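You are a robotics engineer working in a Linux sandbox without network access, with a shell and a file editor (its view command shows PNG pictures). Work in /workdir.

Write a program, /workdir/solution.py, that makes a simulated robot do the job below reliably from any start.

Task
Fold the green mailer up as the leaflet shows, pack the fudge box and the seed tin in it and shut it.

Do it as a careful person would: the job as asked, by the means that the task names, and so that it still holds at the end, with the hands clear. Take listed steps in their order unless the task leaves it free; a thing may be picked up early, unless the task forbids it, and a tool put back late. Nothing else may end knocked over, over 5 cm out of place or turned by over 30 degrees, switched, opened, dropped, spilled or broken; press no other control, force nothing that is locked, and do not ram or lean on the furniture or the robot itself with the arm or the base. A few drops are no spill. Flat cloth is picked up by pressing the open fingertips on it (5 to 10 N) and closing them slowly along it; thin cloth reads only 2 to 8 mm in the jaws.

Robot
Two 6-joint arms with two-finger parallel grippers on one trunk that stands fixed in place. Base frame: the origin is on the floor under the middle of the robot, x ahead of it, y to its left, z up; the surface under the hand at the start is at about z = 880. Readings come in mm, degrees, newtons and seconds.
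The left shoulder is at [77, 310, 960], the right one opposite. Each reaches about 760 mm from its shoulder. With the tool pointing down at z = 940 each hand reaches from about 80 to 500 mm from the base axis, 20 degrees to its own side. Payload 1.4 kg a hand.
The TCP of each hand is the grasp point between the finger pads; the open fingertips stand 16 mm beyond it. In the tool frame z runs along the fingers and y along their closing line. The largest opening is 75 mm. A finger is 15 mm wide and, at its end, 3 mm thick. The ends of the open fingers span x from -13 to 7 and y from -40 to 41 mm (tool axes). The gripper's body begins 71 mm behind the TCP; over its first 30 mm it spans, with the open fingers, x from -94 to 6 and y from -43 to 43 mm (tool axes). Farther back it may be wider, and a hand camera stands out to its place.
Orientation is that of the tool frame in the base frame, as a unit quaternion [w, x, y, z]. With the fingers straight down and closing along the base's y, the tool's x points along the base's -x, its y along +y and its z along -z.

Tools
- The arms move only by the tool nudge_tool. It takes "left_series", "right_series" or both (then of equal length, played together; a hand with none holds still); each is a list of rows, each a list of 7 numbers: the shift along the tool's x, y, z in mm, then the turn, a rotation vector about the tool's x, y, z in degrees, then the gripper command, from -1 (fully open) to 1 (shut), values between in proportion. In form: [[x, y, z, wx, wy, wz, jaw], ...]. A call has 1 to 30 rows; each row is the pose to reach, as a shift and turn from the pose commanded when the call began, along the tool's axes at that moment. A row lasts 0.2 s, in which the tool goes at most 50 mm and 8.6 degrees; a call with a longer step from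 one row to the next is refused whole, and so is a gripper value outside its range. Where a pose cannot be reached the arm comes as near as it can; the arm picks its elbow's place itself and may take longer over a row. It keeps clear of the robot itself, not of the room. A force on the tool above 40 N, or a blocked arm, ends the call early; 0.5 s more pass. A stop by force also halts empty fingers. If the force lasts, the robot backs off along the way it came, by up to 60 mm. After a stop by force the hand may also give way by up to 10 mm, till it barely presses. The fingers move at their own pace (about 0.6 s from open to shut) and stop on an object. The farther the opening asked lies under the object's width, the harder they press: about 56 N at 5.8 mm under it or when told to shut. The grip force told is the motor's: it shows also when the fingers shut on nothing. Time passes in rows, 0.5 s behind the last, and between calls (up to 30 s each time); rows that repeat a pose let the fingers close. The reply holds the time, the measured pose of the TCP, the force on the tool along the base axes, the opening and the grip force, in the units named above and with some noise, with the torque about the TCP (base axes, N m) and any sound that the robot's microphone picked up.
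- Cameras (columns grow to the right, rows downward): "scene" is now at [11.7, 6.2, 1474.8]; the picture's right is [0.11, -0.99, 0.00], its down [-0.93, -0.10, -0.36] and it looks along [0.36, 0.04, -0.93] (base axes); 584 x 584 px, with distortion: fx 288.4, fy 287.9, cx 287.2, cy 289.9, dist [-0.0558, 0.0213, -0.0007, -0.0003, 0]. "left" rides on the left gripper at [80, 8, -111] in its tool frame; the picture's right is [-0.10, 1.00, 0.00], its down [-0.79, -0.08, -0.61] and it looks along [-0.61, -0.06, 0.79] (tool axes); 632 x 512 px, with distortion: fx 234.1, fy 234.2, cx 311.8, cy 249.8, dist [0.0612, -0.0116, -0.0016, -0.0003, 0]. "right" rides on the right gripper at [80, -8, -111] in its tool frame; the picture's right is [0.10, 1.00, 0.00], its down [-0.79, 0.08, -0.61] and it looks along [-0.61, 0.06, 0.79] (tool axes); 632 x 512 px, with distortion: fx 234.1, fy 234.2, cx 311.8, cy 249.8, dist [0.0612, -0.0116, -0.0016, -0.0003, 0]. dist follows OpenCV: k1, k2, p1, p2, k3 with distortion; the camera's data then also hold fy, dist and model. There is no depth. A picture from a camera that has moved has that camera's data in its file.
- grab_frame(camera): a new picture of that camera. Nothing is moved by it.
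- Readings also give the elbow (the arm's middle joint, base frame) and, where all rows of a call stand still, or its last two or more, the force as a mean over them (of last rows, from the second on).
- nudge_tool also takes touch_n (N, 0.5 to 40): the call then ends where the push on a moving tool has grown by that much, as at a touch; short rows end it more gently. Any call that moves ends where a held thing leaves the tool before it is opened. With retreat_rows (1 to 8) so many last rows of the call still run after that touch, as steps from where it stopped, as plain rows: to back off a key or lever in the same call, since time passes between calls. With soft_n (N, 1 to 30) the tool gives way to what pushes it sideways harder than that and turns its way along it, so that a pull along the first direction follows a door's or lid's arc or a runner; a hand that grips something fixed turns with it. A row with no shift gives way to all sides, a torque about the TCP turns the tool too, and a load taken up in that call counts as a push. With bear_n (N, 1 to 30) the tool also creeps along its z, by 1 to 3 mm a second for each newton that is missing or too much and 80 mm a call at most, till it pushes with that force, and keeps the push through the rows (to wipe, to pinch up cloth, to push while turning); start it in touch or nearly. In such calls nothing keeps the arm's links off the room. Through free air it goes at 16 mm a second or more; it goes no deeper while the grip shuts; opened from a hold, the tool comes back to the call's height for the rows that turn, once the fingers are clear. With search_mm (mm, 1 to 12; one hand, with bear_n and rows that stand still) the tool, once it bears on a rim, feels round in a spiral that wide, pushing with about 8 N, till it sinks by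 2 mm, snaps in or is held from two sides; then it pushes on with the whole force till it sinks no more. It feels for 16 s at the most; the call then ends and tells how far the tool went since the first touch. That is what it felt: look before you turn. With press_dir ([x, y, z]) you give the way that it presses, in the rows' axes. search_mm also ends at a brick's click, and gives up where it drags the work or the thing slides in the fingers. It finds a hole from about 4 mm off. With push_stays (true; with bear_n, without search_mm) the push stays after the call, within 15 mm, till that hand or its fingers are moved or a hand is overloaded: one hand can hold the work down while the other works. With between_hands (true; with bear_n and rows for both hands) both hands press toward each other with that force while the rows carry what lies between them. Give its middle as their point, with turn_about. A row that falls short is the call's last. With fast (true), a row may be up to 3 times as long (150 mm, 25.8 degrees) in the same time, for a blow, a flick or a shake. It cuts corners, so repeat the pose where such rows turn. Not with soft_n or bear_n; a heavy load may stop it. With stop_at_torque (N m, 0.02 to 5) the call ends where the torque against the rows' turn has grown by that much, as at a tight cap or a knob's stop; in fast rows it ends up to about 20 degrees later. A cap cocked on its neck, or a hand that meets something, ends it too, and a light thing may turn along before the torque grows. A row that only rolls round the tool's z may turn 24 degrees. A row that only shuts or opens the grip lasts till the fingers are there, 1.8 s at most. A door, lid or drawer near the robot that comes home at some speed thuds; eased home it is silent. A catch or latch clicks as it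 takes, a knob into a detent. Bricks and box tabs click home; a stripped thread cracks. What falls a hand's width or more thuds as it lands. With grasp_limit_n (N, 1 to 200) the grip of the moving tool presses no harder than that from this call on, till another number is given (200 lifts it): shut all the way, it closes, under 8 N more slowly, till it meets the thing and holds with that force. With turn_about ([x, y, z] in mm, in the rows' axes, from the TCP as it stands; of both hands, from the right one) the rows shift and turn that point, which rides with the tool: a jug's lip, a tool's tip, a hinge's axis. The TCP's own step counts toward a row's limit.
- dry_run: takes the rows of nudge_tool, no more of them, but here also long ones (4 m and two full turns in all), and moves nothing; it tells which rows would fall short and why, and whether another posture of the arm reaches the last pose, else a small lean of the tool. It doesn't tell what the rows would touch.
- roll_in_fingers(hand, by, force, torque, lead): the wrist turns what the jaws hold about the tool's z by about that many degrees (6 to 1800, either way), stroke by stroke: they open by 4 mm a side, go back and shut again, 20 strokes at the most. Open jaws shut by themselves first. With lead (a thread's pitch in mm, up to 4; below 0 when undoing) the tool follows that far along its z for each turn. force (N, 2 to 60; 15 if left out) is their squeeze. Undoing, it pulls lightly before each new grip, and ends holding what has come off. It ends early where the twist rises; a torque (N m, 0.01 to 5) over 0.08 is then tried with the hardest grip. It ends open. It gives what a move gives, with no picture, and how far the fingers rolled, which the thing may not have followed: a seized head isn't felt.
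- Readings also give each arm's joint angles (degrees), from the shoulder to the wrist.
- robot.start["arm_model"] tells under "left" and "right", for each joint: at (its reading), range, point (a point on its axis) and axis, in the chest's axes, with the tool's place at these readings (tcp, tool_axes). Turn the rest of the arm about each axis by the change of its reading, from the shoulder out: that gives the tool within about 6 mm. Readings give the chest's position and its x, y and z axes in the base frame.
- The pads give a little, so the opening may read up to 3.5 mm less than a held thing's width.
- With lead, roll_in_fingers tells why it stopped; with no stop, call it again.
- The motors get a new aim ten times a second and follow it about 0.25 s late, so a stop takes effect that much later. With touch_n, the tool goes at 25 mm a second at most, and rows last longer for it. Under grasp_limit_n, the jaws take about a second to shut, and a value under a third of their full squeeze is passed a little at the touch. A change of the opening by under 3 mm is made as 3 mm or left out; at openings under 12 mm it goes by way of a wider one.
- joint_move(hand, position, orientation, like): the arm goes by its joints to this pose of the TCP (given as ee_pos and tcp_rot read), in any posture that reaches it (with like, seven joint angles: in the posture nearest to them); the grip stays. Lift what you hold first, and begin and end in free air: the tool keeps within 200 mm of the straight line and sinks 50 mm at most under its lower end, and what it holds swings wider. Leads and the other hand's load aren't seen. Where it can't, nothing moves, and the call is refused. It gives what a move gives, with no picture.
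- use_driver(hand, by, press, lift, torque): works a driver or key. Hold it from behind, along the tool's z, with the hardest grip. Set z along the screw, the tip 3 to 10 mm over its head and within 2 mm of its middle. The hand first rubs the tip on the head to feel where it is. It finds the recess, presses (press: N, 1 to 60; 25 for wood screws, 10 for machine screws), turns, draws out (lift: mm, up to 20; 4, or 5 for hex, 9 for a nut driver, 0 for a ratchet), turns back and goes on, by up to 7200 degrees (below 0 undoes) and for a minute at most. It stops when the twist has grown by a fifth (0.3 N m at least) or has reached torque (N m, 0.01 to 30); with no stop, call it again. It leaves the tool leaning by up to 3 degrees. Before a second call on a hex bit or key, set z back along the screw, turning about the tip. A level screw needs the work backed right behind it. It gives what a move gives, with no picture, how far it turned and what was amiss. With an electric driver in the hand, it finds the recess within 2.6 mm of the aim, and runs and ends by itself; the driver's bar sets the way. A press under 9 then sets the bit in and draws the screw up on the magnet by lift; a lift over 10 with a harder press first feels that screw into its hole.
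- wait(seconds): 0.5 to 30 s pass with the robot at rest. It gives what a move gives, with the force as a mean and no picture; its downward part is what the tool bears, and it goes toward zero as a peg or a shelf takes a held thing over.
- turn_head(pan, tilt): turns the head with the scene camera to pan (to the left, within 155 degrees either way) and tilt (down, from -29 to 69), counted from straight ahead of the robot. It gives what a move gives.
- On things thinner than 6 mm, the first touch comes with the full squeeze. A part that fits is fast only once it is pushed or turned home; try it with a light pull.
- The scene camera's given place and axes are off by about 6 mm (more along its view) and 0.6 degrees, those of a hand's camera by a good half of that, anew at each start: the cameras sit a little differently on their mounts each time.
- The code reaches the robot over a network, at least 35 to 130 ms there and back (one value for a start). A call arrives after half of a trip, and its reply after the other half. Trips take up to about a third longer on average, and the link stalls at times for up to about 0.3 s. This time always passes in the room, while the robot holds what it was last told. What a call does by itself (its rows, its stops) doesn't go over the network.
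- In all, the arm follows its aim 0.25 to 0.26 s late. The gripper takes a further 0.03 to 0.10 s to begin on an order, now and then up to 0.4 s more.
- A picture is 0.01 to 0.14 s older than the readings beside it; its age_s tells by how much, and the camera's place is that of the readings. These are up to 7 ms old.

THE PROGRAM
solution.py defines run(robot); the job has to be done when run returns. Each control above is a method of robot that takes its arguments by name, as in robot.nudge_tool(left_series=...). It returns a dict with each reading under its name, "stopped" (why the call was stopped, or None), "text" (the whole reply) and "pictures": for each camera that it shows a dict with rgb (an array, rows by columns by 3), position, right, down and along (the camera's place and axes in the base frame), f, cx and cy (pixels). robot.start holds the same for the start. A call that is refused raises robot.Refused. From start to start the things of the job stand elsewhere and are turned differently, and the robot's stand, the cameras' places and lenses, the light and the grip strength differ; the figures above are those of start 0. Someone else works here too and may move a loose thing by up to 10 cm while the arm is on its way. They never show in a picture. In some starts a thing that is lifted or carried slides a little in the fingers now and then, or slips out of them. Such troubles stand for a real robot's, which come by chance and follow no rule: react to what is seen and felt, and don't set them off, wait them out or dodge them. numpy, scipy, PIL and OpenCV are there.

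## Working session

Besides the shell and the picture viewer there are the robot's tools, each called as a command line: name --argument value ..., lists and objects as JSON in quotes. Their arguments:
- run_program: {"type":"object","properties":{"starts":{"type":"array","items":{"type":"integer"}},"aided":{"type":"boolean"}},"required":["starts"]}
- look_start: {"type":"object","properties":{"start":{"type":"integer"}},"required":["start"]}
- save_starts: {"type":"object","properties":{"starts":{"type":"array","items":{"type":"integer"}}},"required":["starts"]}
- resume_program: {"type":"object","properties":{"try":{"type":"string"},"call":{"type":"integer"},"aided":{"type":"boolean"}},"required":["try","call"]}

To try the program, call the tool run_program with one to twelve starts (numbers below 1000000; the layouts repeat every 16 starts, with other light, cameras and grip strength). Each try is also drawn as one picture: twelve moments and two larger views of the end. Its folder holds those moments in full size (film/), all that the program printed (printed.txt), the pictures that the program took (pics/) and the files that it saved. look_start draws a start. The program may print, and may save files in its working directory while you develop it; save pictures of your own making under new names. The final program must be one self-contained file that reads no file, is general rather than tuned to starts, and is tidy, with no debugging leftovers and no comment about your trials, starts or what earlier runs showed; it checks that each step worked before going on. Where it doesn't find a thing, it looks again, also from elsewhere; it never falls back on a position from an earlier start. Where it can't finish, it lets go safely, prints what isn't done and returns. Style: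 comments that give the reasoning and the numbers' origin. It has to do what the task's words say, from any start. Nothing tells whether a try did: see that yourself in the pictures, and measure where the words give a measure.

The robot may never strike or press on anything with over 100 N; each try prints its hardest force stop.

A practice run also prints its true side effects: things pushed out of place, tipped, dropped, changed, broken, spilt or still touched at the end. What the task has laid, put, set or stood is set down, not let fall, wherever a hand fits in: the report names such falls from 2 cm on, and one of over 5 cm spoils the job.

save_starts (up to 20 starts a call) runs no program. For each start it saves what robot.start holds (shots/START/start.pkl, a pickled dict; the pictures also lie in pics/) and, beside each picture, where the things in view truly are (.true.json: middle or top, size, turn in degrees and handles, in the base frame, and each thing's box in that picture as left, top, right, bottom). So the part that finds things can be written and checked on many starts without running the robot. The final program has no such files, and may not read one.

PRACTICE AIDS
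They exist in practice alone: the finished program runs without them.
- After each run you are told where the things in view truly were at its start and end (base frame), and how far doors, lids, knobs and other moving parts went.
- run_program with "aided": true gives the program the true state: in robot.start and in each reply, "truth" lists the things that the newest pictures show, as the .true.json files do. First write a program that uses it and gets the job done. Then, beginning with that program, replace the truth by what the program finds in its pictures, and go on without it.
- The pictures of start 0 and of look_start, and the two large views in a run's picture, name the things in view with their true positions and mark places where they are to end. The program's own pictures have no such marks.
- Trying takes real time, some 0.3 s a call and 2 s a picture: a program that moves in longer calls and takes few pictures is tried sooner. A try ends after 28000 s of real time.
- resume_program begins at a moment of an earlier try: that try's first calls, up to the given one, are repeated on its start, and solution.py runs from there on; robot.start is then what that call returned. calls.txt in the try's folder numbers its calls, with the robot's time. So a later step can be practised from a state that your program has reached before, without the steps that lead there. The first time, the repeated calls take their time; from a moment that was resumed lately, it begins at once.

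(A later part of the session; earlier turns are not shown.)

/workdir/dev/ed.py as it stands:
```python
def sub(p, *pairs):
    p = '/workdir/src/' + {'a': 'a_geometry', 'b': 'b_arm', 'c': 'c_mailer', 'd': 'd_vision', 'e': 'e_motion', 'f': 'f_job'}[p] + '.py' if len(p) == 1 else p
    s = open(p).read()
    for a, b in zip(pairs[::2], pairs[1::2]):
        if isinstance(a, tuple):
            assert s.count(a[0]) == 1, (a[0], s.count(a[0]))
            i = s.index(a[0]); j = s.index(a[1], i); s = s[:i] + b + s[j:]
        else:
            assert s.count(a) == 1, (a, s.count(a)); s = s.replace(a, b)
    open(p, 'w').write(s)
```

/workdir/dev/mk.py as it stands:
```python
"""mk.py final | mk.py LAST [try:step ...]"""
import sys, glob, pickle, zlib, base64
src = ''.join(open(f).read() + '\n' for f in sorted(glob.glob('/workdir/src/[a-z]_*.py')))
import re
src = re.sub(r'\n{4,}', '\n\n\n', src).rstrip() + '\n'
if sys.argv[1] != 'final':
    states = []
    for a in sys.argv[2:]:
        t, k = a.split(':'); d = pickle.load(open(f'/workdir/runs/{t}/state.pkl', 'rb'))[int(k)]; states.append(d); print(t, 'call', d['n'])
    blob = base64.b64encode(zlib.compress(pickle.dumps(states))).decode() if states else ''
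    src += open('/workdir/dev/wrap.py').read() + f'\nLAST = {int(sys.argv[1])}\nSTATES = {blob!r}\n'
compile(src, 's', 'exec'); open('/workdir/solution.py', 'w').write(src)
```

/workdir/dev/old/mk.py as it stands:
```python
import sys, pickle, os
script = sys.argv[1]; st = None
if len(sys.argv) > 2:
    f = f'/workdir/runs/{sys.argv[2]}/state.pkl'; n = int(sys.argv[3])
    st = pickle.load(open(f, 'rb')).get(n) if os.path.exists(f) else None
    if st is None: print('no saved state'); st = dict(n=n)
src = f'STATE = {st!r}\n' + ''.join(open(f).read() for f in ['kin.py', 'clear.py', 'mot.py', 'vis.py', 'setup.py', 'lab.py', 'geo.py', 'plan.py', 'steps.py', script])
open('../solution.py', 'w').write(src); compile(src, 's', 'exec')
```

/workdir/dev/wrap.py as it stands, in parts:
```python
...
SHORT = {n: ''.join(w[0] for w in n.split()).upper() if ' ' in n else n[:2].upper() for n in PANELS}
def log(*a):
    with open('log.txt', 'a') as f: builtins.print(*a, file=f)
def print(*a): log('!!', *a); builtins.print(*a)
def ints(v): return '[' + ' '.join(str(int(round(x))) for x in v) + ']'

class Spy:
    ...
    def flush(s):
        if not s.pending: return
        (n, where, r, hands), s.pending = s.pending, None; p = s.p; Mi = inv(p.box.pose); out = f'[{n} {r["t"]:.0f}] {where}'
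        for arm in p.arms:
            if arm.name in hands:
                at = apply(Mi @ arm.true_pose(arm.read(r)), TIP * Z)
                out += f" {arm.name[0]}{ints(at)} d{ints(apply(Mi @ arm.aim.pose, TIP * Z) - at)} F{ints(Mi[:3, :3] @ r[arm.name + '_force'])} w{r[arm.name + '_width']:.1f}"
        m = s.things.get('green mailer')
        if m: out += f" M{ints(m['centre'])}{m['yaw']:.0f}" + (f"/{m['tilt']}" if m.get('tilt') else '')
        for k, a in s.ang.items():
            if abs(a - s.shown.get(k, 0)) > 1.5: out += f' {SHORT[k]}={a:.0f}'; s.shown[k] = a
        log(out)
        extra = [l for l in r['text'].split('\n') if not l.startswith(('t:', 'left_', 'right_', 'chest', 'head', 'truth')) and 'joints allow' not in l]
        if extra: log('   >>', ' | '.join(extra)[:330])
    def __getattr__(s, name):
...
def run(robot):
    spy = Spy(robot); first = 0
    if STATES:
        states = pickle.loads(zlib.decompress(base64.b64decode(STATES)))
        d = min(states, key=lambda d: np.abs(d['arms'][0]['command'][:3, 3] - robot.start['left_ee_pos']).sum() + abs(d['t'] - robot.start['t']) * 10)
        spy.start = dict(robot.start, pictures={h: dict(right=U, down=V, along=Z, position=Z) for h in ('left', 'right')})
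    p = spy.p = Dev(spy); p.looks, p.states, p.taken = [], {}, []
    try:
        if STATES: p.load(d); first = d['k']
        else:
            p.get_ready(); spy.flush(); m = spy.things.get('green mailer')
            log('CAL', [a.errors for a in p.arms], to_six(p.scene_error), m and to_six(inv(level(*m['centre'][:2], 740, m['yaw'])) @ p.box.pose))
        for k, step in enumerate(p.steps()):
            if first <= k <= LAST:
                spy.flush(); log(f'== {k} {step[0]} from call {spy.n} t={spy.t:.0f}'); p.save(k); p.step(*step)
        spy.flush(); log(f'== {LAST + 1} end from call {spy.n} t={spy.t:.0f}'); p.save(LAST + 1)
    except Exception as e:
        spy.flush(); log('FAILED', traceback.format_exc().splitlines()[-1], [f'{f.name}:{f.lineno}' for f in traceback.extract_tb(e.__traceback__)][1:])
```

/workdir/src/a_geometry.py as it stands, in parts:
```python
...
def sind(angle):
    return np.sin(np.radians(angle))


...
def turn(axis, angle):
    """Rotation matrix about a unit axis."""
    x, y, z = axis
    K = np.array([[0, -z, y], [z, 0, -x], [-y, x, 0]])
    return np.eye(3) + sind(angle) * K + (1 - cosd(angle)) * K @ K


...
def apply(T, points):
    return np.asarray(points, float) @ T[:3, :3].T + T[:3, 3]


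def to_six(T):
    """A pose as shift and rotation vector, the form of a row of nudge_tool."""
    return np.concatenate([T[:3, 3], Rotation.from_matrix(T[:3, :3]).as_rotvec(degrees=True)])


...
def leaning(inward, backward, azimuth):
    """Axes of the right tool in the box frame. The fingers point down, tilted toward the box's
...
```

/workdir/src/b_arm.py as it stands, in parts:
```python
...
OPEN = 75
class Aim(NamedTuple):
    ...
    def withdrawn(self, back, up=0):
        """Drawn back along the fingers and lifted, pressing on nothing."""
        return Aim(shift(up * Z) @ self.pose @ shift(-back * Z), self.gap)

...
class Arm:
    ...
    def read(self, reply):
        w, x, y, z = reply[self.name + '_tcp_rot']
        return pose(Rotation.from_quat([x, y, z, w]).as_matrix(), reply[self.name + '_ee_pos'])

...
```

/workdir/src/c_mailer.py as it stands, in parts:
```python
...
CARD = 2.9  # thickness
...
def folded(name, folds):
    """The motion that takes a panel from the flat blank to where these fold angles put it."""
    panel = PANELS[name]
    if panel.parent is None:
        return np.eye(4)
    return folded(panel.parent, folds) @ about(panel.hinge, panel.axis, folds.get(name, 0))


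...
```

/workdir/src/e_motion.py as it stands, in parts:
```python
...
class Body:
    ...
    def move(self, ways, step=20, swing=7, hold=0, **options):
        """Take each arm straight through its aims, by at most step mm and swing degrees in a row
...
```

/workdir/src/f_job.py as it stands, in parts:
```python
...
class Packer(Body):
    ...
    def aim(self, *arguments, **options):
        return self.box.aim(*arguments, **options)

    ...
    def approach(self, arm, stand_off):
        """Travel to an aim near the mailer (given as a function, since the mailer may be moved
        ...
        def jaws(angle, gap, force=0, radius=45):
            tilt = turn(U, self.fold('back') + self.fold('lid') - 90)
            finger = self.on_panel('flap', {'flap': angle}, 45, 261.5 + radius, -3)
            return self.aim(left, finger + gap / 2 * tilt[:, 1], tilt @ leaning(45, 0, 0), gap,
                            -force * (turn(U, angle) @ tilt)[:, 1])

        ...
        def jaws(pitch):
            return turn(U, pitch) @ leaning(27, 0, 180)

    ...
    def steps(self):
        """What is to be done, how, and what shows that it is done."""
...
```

```bash
cd /workdir/dev; python3 - <<'E'
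from ed import sub
sub('mk.py', "    for a in sys.argv[2:]:\n", "    extra = ''.join(open(a).read() for a in sys.argv[2:] if a.endswith('.py'))\n    for a in [a for a in sys.argv[2:] if not a.endswith('.py')]:\n", "STATES = {blob!r}\\n'", "STATES = {blob!r}\\n' + extra")
sub('wrap.py', "        for k, step in enumerate(p.steps()):", "        if 'experiment' in globals(): experiment(p); spy.flush(); return\n        for k, step in enumerate(p.steps()):",
 "log('CAL', [a.errors for a in p.arms], to_six(p.scene_error), m and", "log('CAL', *[a.errors.round(1).tolist() for a in p.arms], m and",
 "if abs(a - s.shown.get(k, 0)) > 1.5: out += f' {SHORT[k]}={a:.0f}'", "if abs(a - s.shown.get(k, 0)) > FINE: out += f' {SHORT[k]}={a:.{int(FINE < 1)}f}'",
 "def ints(v): return '[' + ' '.join(str(int(round(x))) for x in v) + ']'", "FINE = 1.5\ndef ints(v): return '[' + ' '.join(f'{x:.1f}' if FINE < 1 else str(int(round(x))) for x in v) + ']'",
 "        if m: out += f\" M{ints(m['centre'])}{m['yaw']:.0f}\" + (f\"/{m['tilt']}\" if m.get('tilt') else '')", "        if m:\n            ms = f\" M{ints(m['centre'])}{m['yaw']:.0f}\".replace('.0', '') + (f\"/{m['tilt']}\" if m.get('tilt') else '')\n            if ms != s.__dict__.get('ms'): out += ms; s.ms = ms",
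 "        extra = [l for l in r['text'].split('\\n') if not l.startswith(('t:',", "        extra = [l for l in r['text'].split('\\n') if not l.startswith(('t:', 'stops so far',")
E
cat > x1.py <<'E'
FINE = 0.3
def experiment(s):
    arm, holder = s.right, s.left
    def on_arc(lean, azimuth, pitch, angle, force, off=0, drop=0):
        pad = apply(folded('front', {'front': angle}), (40, -131, 0)); jaws = turn(U, pitch)
        tip = pad + OPEN / 2 * jaws[:, 1] + [0, -off, (7 if azimuth else 13) * sind(lean) - drop]
        return s.aim(arm, tip, jaws @ leaning(lean, 0, azimuth), OPEN, force * V)
    hold = lambda f=0: s.aim(holder, (0, 45, CARD + 2), leaning(30, 5, -90), 0, (0, -f, -24))
    s.approach(holder, lambda: hold().withdrawn(0, 45)); s.move({holder: [hold().withdrawn(0, 3), hold()]})
    s.approach(arm, lambda: on_arc(28, 180, 6, 0, 0, 9, -45))
    for lean, az, pitch, f in ((28, 180, 6, 7.5), (28, 180, 6, 12), (28, 180, 15, 12), (8, 180, 6, 12), (28, 180, 2, 12)):
        log('--', lean, az, pitch, f); A = lambda *a, **k: on_arc(lean, az, pitch, *a, **k)
        s.move({arm: [A(0, 0, 8, -8), A(0, 0, 6, 4)]}, step=15)
        s.move({arm: [A(0, 2, drop=4), A(0, f, drop=4)], holder: [hold(f / 2)]}, step=9, hold=1)
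        for a in (2, 5, 9, 14): s.move({arm: [A(a, f, drop=1)]}, step=8)
        s.move({arm: [A(14, 0, 10)], holder: [hold()]}, step=15)
E
python3 mk.py 0 048_start0:0 x1.py
```

```text
048_start0 call 28
```

resume_program --try "048_start0" --call 28 --aided true

```text
start 0: the program ran to its end; ended at 83 s after 44 calls; force stops 0; side effects: gift box is still touched; picture: runs/049_start0/film.png
truly, at the start (base frame, mm): green mailer middle [352.0, 92.0, 741.0], turned -76.0 degrees; fudge box middle [465.0, -228.0, 759.0], turned 94.0 degrees; green mailer inside top [356.0, 93.0, 743.0], turned -76.0 degrees; seed tin middle [565.0, -226.0, 758.0], turned 87.0 degrees; coffee bean beaker middle [390.0, -600.0, 920.0], turned 90.0 degrees; sponge middle [535.0, -505.0, 896.0]; green mailer left inner wall middle [299.0, 298.0, 741.0], turned to 0.0 degrees (shut 90.0, open 0.0); green mailer left wall top middle [308.0, 263.0, 741.0], turned to 0.0 degrees (shut 90.0, open 0.0); green mailer left outer wall middle [317.0, 229.0, 741.0], turned to 0.0 degrees (shut 90.0, open 0.0); green mailer left back ear middle [413.0, 247.0, 741.0], turned to 0.0 degrees (shut 90.0, open 0.0); green mailer left front ear middle [224.0, 198.0, 741.0], turned to -0.0 degrees (shut 90.0, open 0.0); green mailer left lid wing middle [513.0, 259.0, 741.0], turned to 0.0 degrees (shut 90.0, open 0.0); gift board middle [515.0, -227.0, 744.0], turned 91.0 degrees
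truly, at the end (base frame, mm): green mailer middle [353.0, 92.0, 741.0], turned -75.0 degrees; fudge box middle [465.0, -228.0, 759.0], turned 94.0 degrees; green mailer inside top [357.0, 93.0, 743.0], turned -75.0 degrees; seed tin middle [565.0, -226.0, 758.0], turned 87.0 degrees; green mailer front wall middle [257.0, 67.0, 742.0], turned to 0.0 degrees (shut 90.0, open 0.0); green mailer back wall middle [449.0, 117.0, 742.0], turned to 0.0 degrees (shut 90.0, open 0.0); green mailer right front ear middle [292.0, -63.0, 742.0], turned to 0.0 degrees (shut 90.0, open 0.0); green mailer left outer wall middle [317.0, 229.0, 742.0], turned to 0.0 degrees (shut 90.0, open 0.0); green mailer left back ear middle [413.0, 247.0, 742.0], turned to 0.0 degrees (shut 90.0, open 0.0); green mailer right outer wall middle [388.0, -44.0, 742.0], turned to 0.0 degrees (shut 90.0, open 0.0); green mailer lid middle [543.0, 142.0, 742.0], turned to -0.0 degrees (shut 90.0, open 0.0); green mailer right back ear middle [481.0, -14.0, 742.0], turned to 0.0 degrees (shut 90.0, open 0.0); green mailer left wall top middle [308.0, 263.0, 742.0], turned to -0.0 degrees (shut 90.0, open 0.0); green mailer right wall top middle [397.0, -79.0, 742.0], turned to 0.0 degrees (shut 90.0, open 0.0); green mailer left front ear middle [224.0, 198.0, 742.0], turned to 0.0 degrees (shut 90.0, open 0.0); green mailer left lid wing middle [513.0, 260.0, 742.0], turned to 0.0 degrees (shut 90.0, open 0.0)
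truly, parts that move: green mailer left inner wall turns from 90 (shut) to 0 (open) degrees: 0 at the start, 0 to 0 on the way, 0 at the end; green mailer left wall top turns from 90 (shut) to 0 (open) degrees: 0 at the start, 0 to 0 on the way, -0 at the end; green mailer left outer wall turns from 90 (shut) to 0 (open) degrees: 0 at the start, 0 to 0 on the way, 0 at the end; green mailer left back ear turns from 90 (shut) to 0 (open) degrees: 0 at the start, 0 to 0 on the way, 0 at the end; green mailer left front ear turns from 90 (shut) to 0 (open) degrees: -0 at the start, -0 to -0 on the way, 0 at the end; green mailer left lid wing turns from 90 (shut) to 0 (open) degrees: 0 at the start, 0 to 0 on the way, 0 at the end; green mailer right inner wall turns from 90 (shut) to 0 (open) degrees: 0 at the start, 0 to 0 on the way, -0 at the end; green mailer right front ear turns from 90 (shut) to 0 (open) degrees: -0 at the start, -0 to -0 on the way, 0 at the end
```

```bash
cd /workdir; cat > dev/lg <<'E'
#!/bin/bash
d=${1:-$(ls -d /workdir/runs/* | tail -1)}; echo $d; cut -c1-${2:-230} $d/log.txt
E
dev/lg
```

```text
/workdir/runs/049_start0
[29 38] travel:816<approach l[-0.1 44.8 49.3] d[0.1 0.2 0.6] F[-2.7 -4.1 1.6] w0.0 M[352 92 741]-76
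   look 32 approach moved[ 0.1 -0.9  0.2] err[ 0.4 -1.   0.8] 4s
[33 40] experiment:1562 l[-7.7 39.6 -0.9] d[7.7 5.4 5.8] F[-3.6 -0.8 27.8] w0.0
[34 43] travel:816<approach r[40.1 -102.7 52.6] d[-0.1 0.0 -0.4] F[2.1 -1.6 0.9] w75.0
   look 37 approach moved[-2.7 -0.8 -0.2] err[-2.4 -1.8  0.6] 5s
-- 28 180 6 7.5
[38 45] experiment:1566 r[40.7 -100.3 5.7] d[-0.7 0.6 -2.5] F[2.9 -1.4 10.0] w75.0
[39 46] experiment:1567 l[-5.4 38.2 -1.2] d[5.4 6.8 6.1] F[-1.6 3.0 24.1] w0.0 r[41.9 -88.0 6.6] d[-1.9 -5.7 -3.4] F[3.3 -7.3 4.6] w75.0
[40 47] experiment:1568 r[41.7 -87.2 9.3] d[-1.7 -6.5 -0.8] F[-1.7 -2.8 -3.9] w75.0 FR=1.4
[41 48] experiment:1568 r[41.7 -86.8 12.0] d[-1.7 -6.8 -0.1] F[0.4 -4.7 -5.9] w75.0 FR=3.8
[42 49] experiment:1568 r[39.4 -76.2 19.9] d[0.6 -17.0 -3.6] F[-0.2 0.9 -2.2] w75.0 FR=0.2
[43 50] experiment:1568 r[35.1 -63.3 30.7] d[4.9 -28.8 -8.8] F[-0.2 -1.1 -1.5] w75.0
-- 28 180 6 12
[44 51] experiment:1569 l[-4.5 40.6 -0.2] d[4.5 4.4 5.1] F[-2.5 0.1 23.8] w0.0 r[40.8 -100.4 22.0] d[-0.8 -1.8 0.9] F[-0.3 1.4 -1.6] w75.0
[45 52] experiment:1566 r[40.8 -100.1 5.4] d[-0.8 0.4 -2.2] F[2.2 -1.5 9.9] w75.0
[46 54] experiment:1567 l[-5.1 37.3 -1.4] d[5.1 7.7 6.3] F[-1.9 2.5 24.1] w0.0 r[41.7 -85.9 7.4] d[-1.7 -7.8 -4.2] F[-0.2 -7.7 2.4] w75.0
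[47 55] experiment:1568 r[41.9 -85.7 10.0] d[-1.9 -8.0 -1.5] F[-3.1 -4.3 -3.0] w75.0 FR=2.0
[48 56] experiment:1568 r[41.7 -85.8 13.5] d[-1.7 -7.8 -1.6] F[2.0 -10.1 -2.9] w75.0 FR=5.3
[49 57] experiment:1568 r[41.9 -85.3 17.8] d[-1.9 -7.8 -1.4] F[0.5 -7.8 -4.4] w75.0 M[352 92 741]-75 FR=8.6
[50 57] experiment:1568 r[37.1 -57.8 32.7] d[2.9 -34.4 -10.9] F[-0.4 1.1 -3.7] w75.0 FR=0.0
-- 28 180 15 12
[51 59] experiment:1569 l[-4.1 41.4 0.1] d[4.1 3.6 4.8] F[-1.2 1.3 20.3] w0.0 r[40.1 -100.9 21.7] d[-0.1 -1.2 1.1] F[-1.0 3.4 -2.2] w75.0
[52 60] experiment:1566 r[39.6 -101.9 11.2] d[0.4 1.1 -2.2] F[4.2 -3.2 12.8] w75.0
[53 62] experiment:1567 l[-5.2 37.7 -1.5] d[5.2 7.3 6.4] F[-1.8 3.1 25.0] w0.0 r[40.4 -87.5 13.2] d[-0.4 -7.2 -4.2] F[0.0 -7.9 4.4] w75.0 M[353 92 741]-75
[54 63] experiment:1568 r[40.2 -87.5 16.8] d[-0.2 -7.3 -2.5] F[0.2 -7.3 -4.4] w75.0 FR=2.1
[55 64] experiment:1568 r[40.1 -87.1 19.9] d[-0.1 -7.6 -2.3] F[0.6 -7.1 -3.8] w75.0 FR=4.9
[56 65] experiment:1568 r[40.2 -86.9 23.9] d[-0.2 -7.4 -1.8] F[-0.2 -8.4 -4.4] w75.0 FR=8.5
[57 65] experiment:1568 r[37.0 -59.1 43.4] d[3.0 -34.1 -15.8] F[-1.7 0.1 -2.4] w75.0 FR=0.1
-- 8 180 6 12
[58 67] experiment:1569 l[-4.4 41.5 0.1] d[4.4 3.5 4.8] F[-1.5 0.4 22.7] w0.0 r[40.0 -100.8 28.2] d[-0.0 -2.4 0.4] F[0.7 -1.3 -0.8] w75.0
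[59 68] experiment:1566 r[40.7 -100.5 3.7] d[-0.7 0.8 -2.8] F[3.6 -2.9 7.3] w75.0
[60 71] experiment:1567 l[-5.1 37.3 -1.3] d[5.1 7.7 6.2] F[-2.7 4.2 23.2] w0.0 r[41.9 -85.8 5.7] d[-1.9 -7.9 -4.8] F[-0.3 -9.5 2.8] w75.0
[61 71] experiment:1568 r[41.5 -85.6 7.7] d[-1.5 -8.1 -1.6] F[-0.7 -7.6 -3.1] w75.0 FR=1.4
[62 72] experiment:1568 r[41.5 -85.2 11.2] d[-1.5 -8.4 -1.6] F[-0.6 -8.0 -3.3] w75.0 FR=4.3
[63 73] experiment:1568 r[41.8 -84.8 15.0] d[-1.8 -8.3 -1.0] F[-1.5 -7.3 -4.6] w75.0 FR=7.6
[64 74] experiment:1568 r[41.7 -84.1 20.7] d[-1.7 -8.1 -1.1] F[-0.4 -9.8 -3.5] w75.0 FR=12.1
-- 28 180 2 12
[65 75] experiment:1569 l[-4.2 42.0 -0.2] d[4.2 3.0 5.1] F[-1.1 -1.1 25.4] w0.0 r[39.8 -100.6 19.2] d[0.2 -1.6 1.3] F[2.5 -1.2 -0.8] w75.0 FR=0.1
[66 77] experiment:1566 r[40.4 -99.5 3.2] d[-0.4 -0.0 -2.6] F[2.7 -3.3 9.1] w74.8
[67 79] experiment:1567 l[-5.2 37.6 -1.2] d[5.2 7.4 6.1] F[-3.1 2.8 24.2] w0.0 r[39.2 -85.1 4.6] d[0.8 -8.4 -4.1] F[0.9 -11.2 0.8] w75.0
[68 80] experiment:1568 r[39.1 -85.0 7.4] d[0.9 -8.5 -1.6] F[-0.6 -9.4 -3.9] w75.0 FR=2.1
[69 80] experiment:1568 r[39.3 -84.8 11.4] d[0.7 -8.6 -2.2] F[-1.9 -9.4 -3.5] w75.0 FR=5.4
[70 81] experiment:1568 r[39.1 -84.2 15.2] d[0.9 -8.8 -1.5] F[-1.0 -9.0 -4.2] w75.0 FR=8.7
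[71 82] experiment:1568 r[36.4 -57.6 28.8] d[3.6 -34.4 -9.6] F[0.2 1.1 -2.0] w75.0 FR=0.0
[72 83] experiment:1569 l[-4.6 41.1 -0.2] d[4.6 3.9 5.1] F[-2.2 1.6 23.0] w0.0 r[39.6 -100.6 20.0] d[0.4 -1.4 0.2] F[-2.9 4.2 -2.2] w75.0
```

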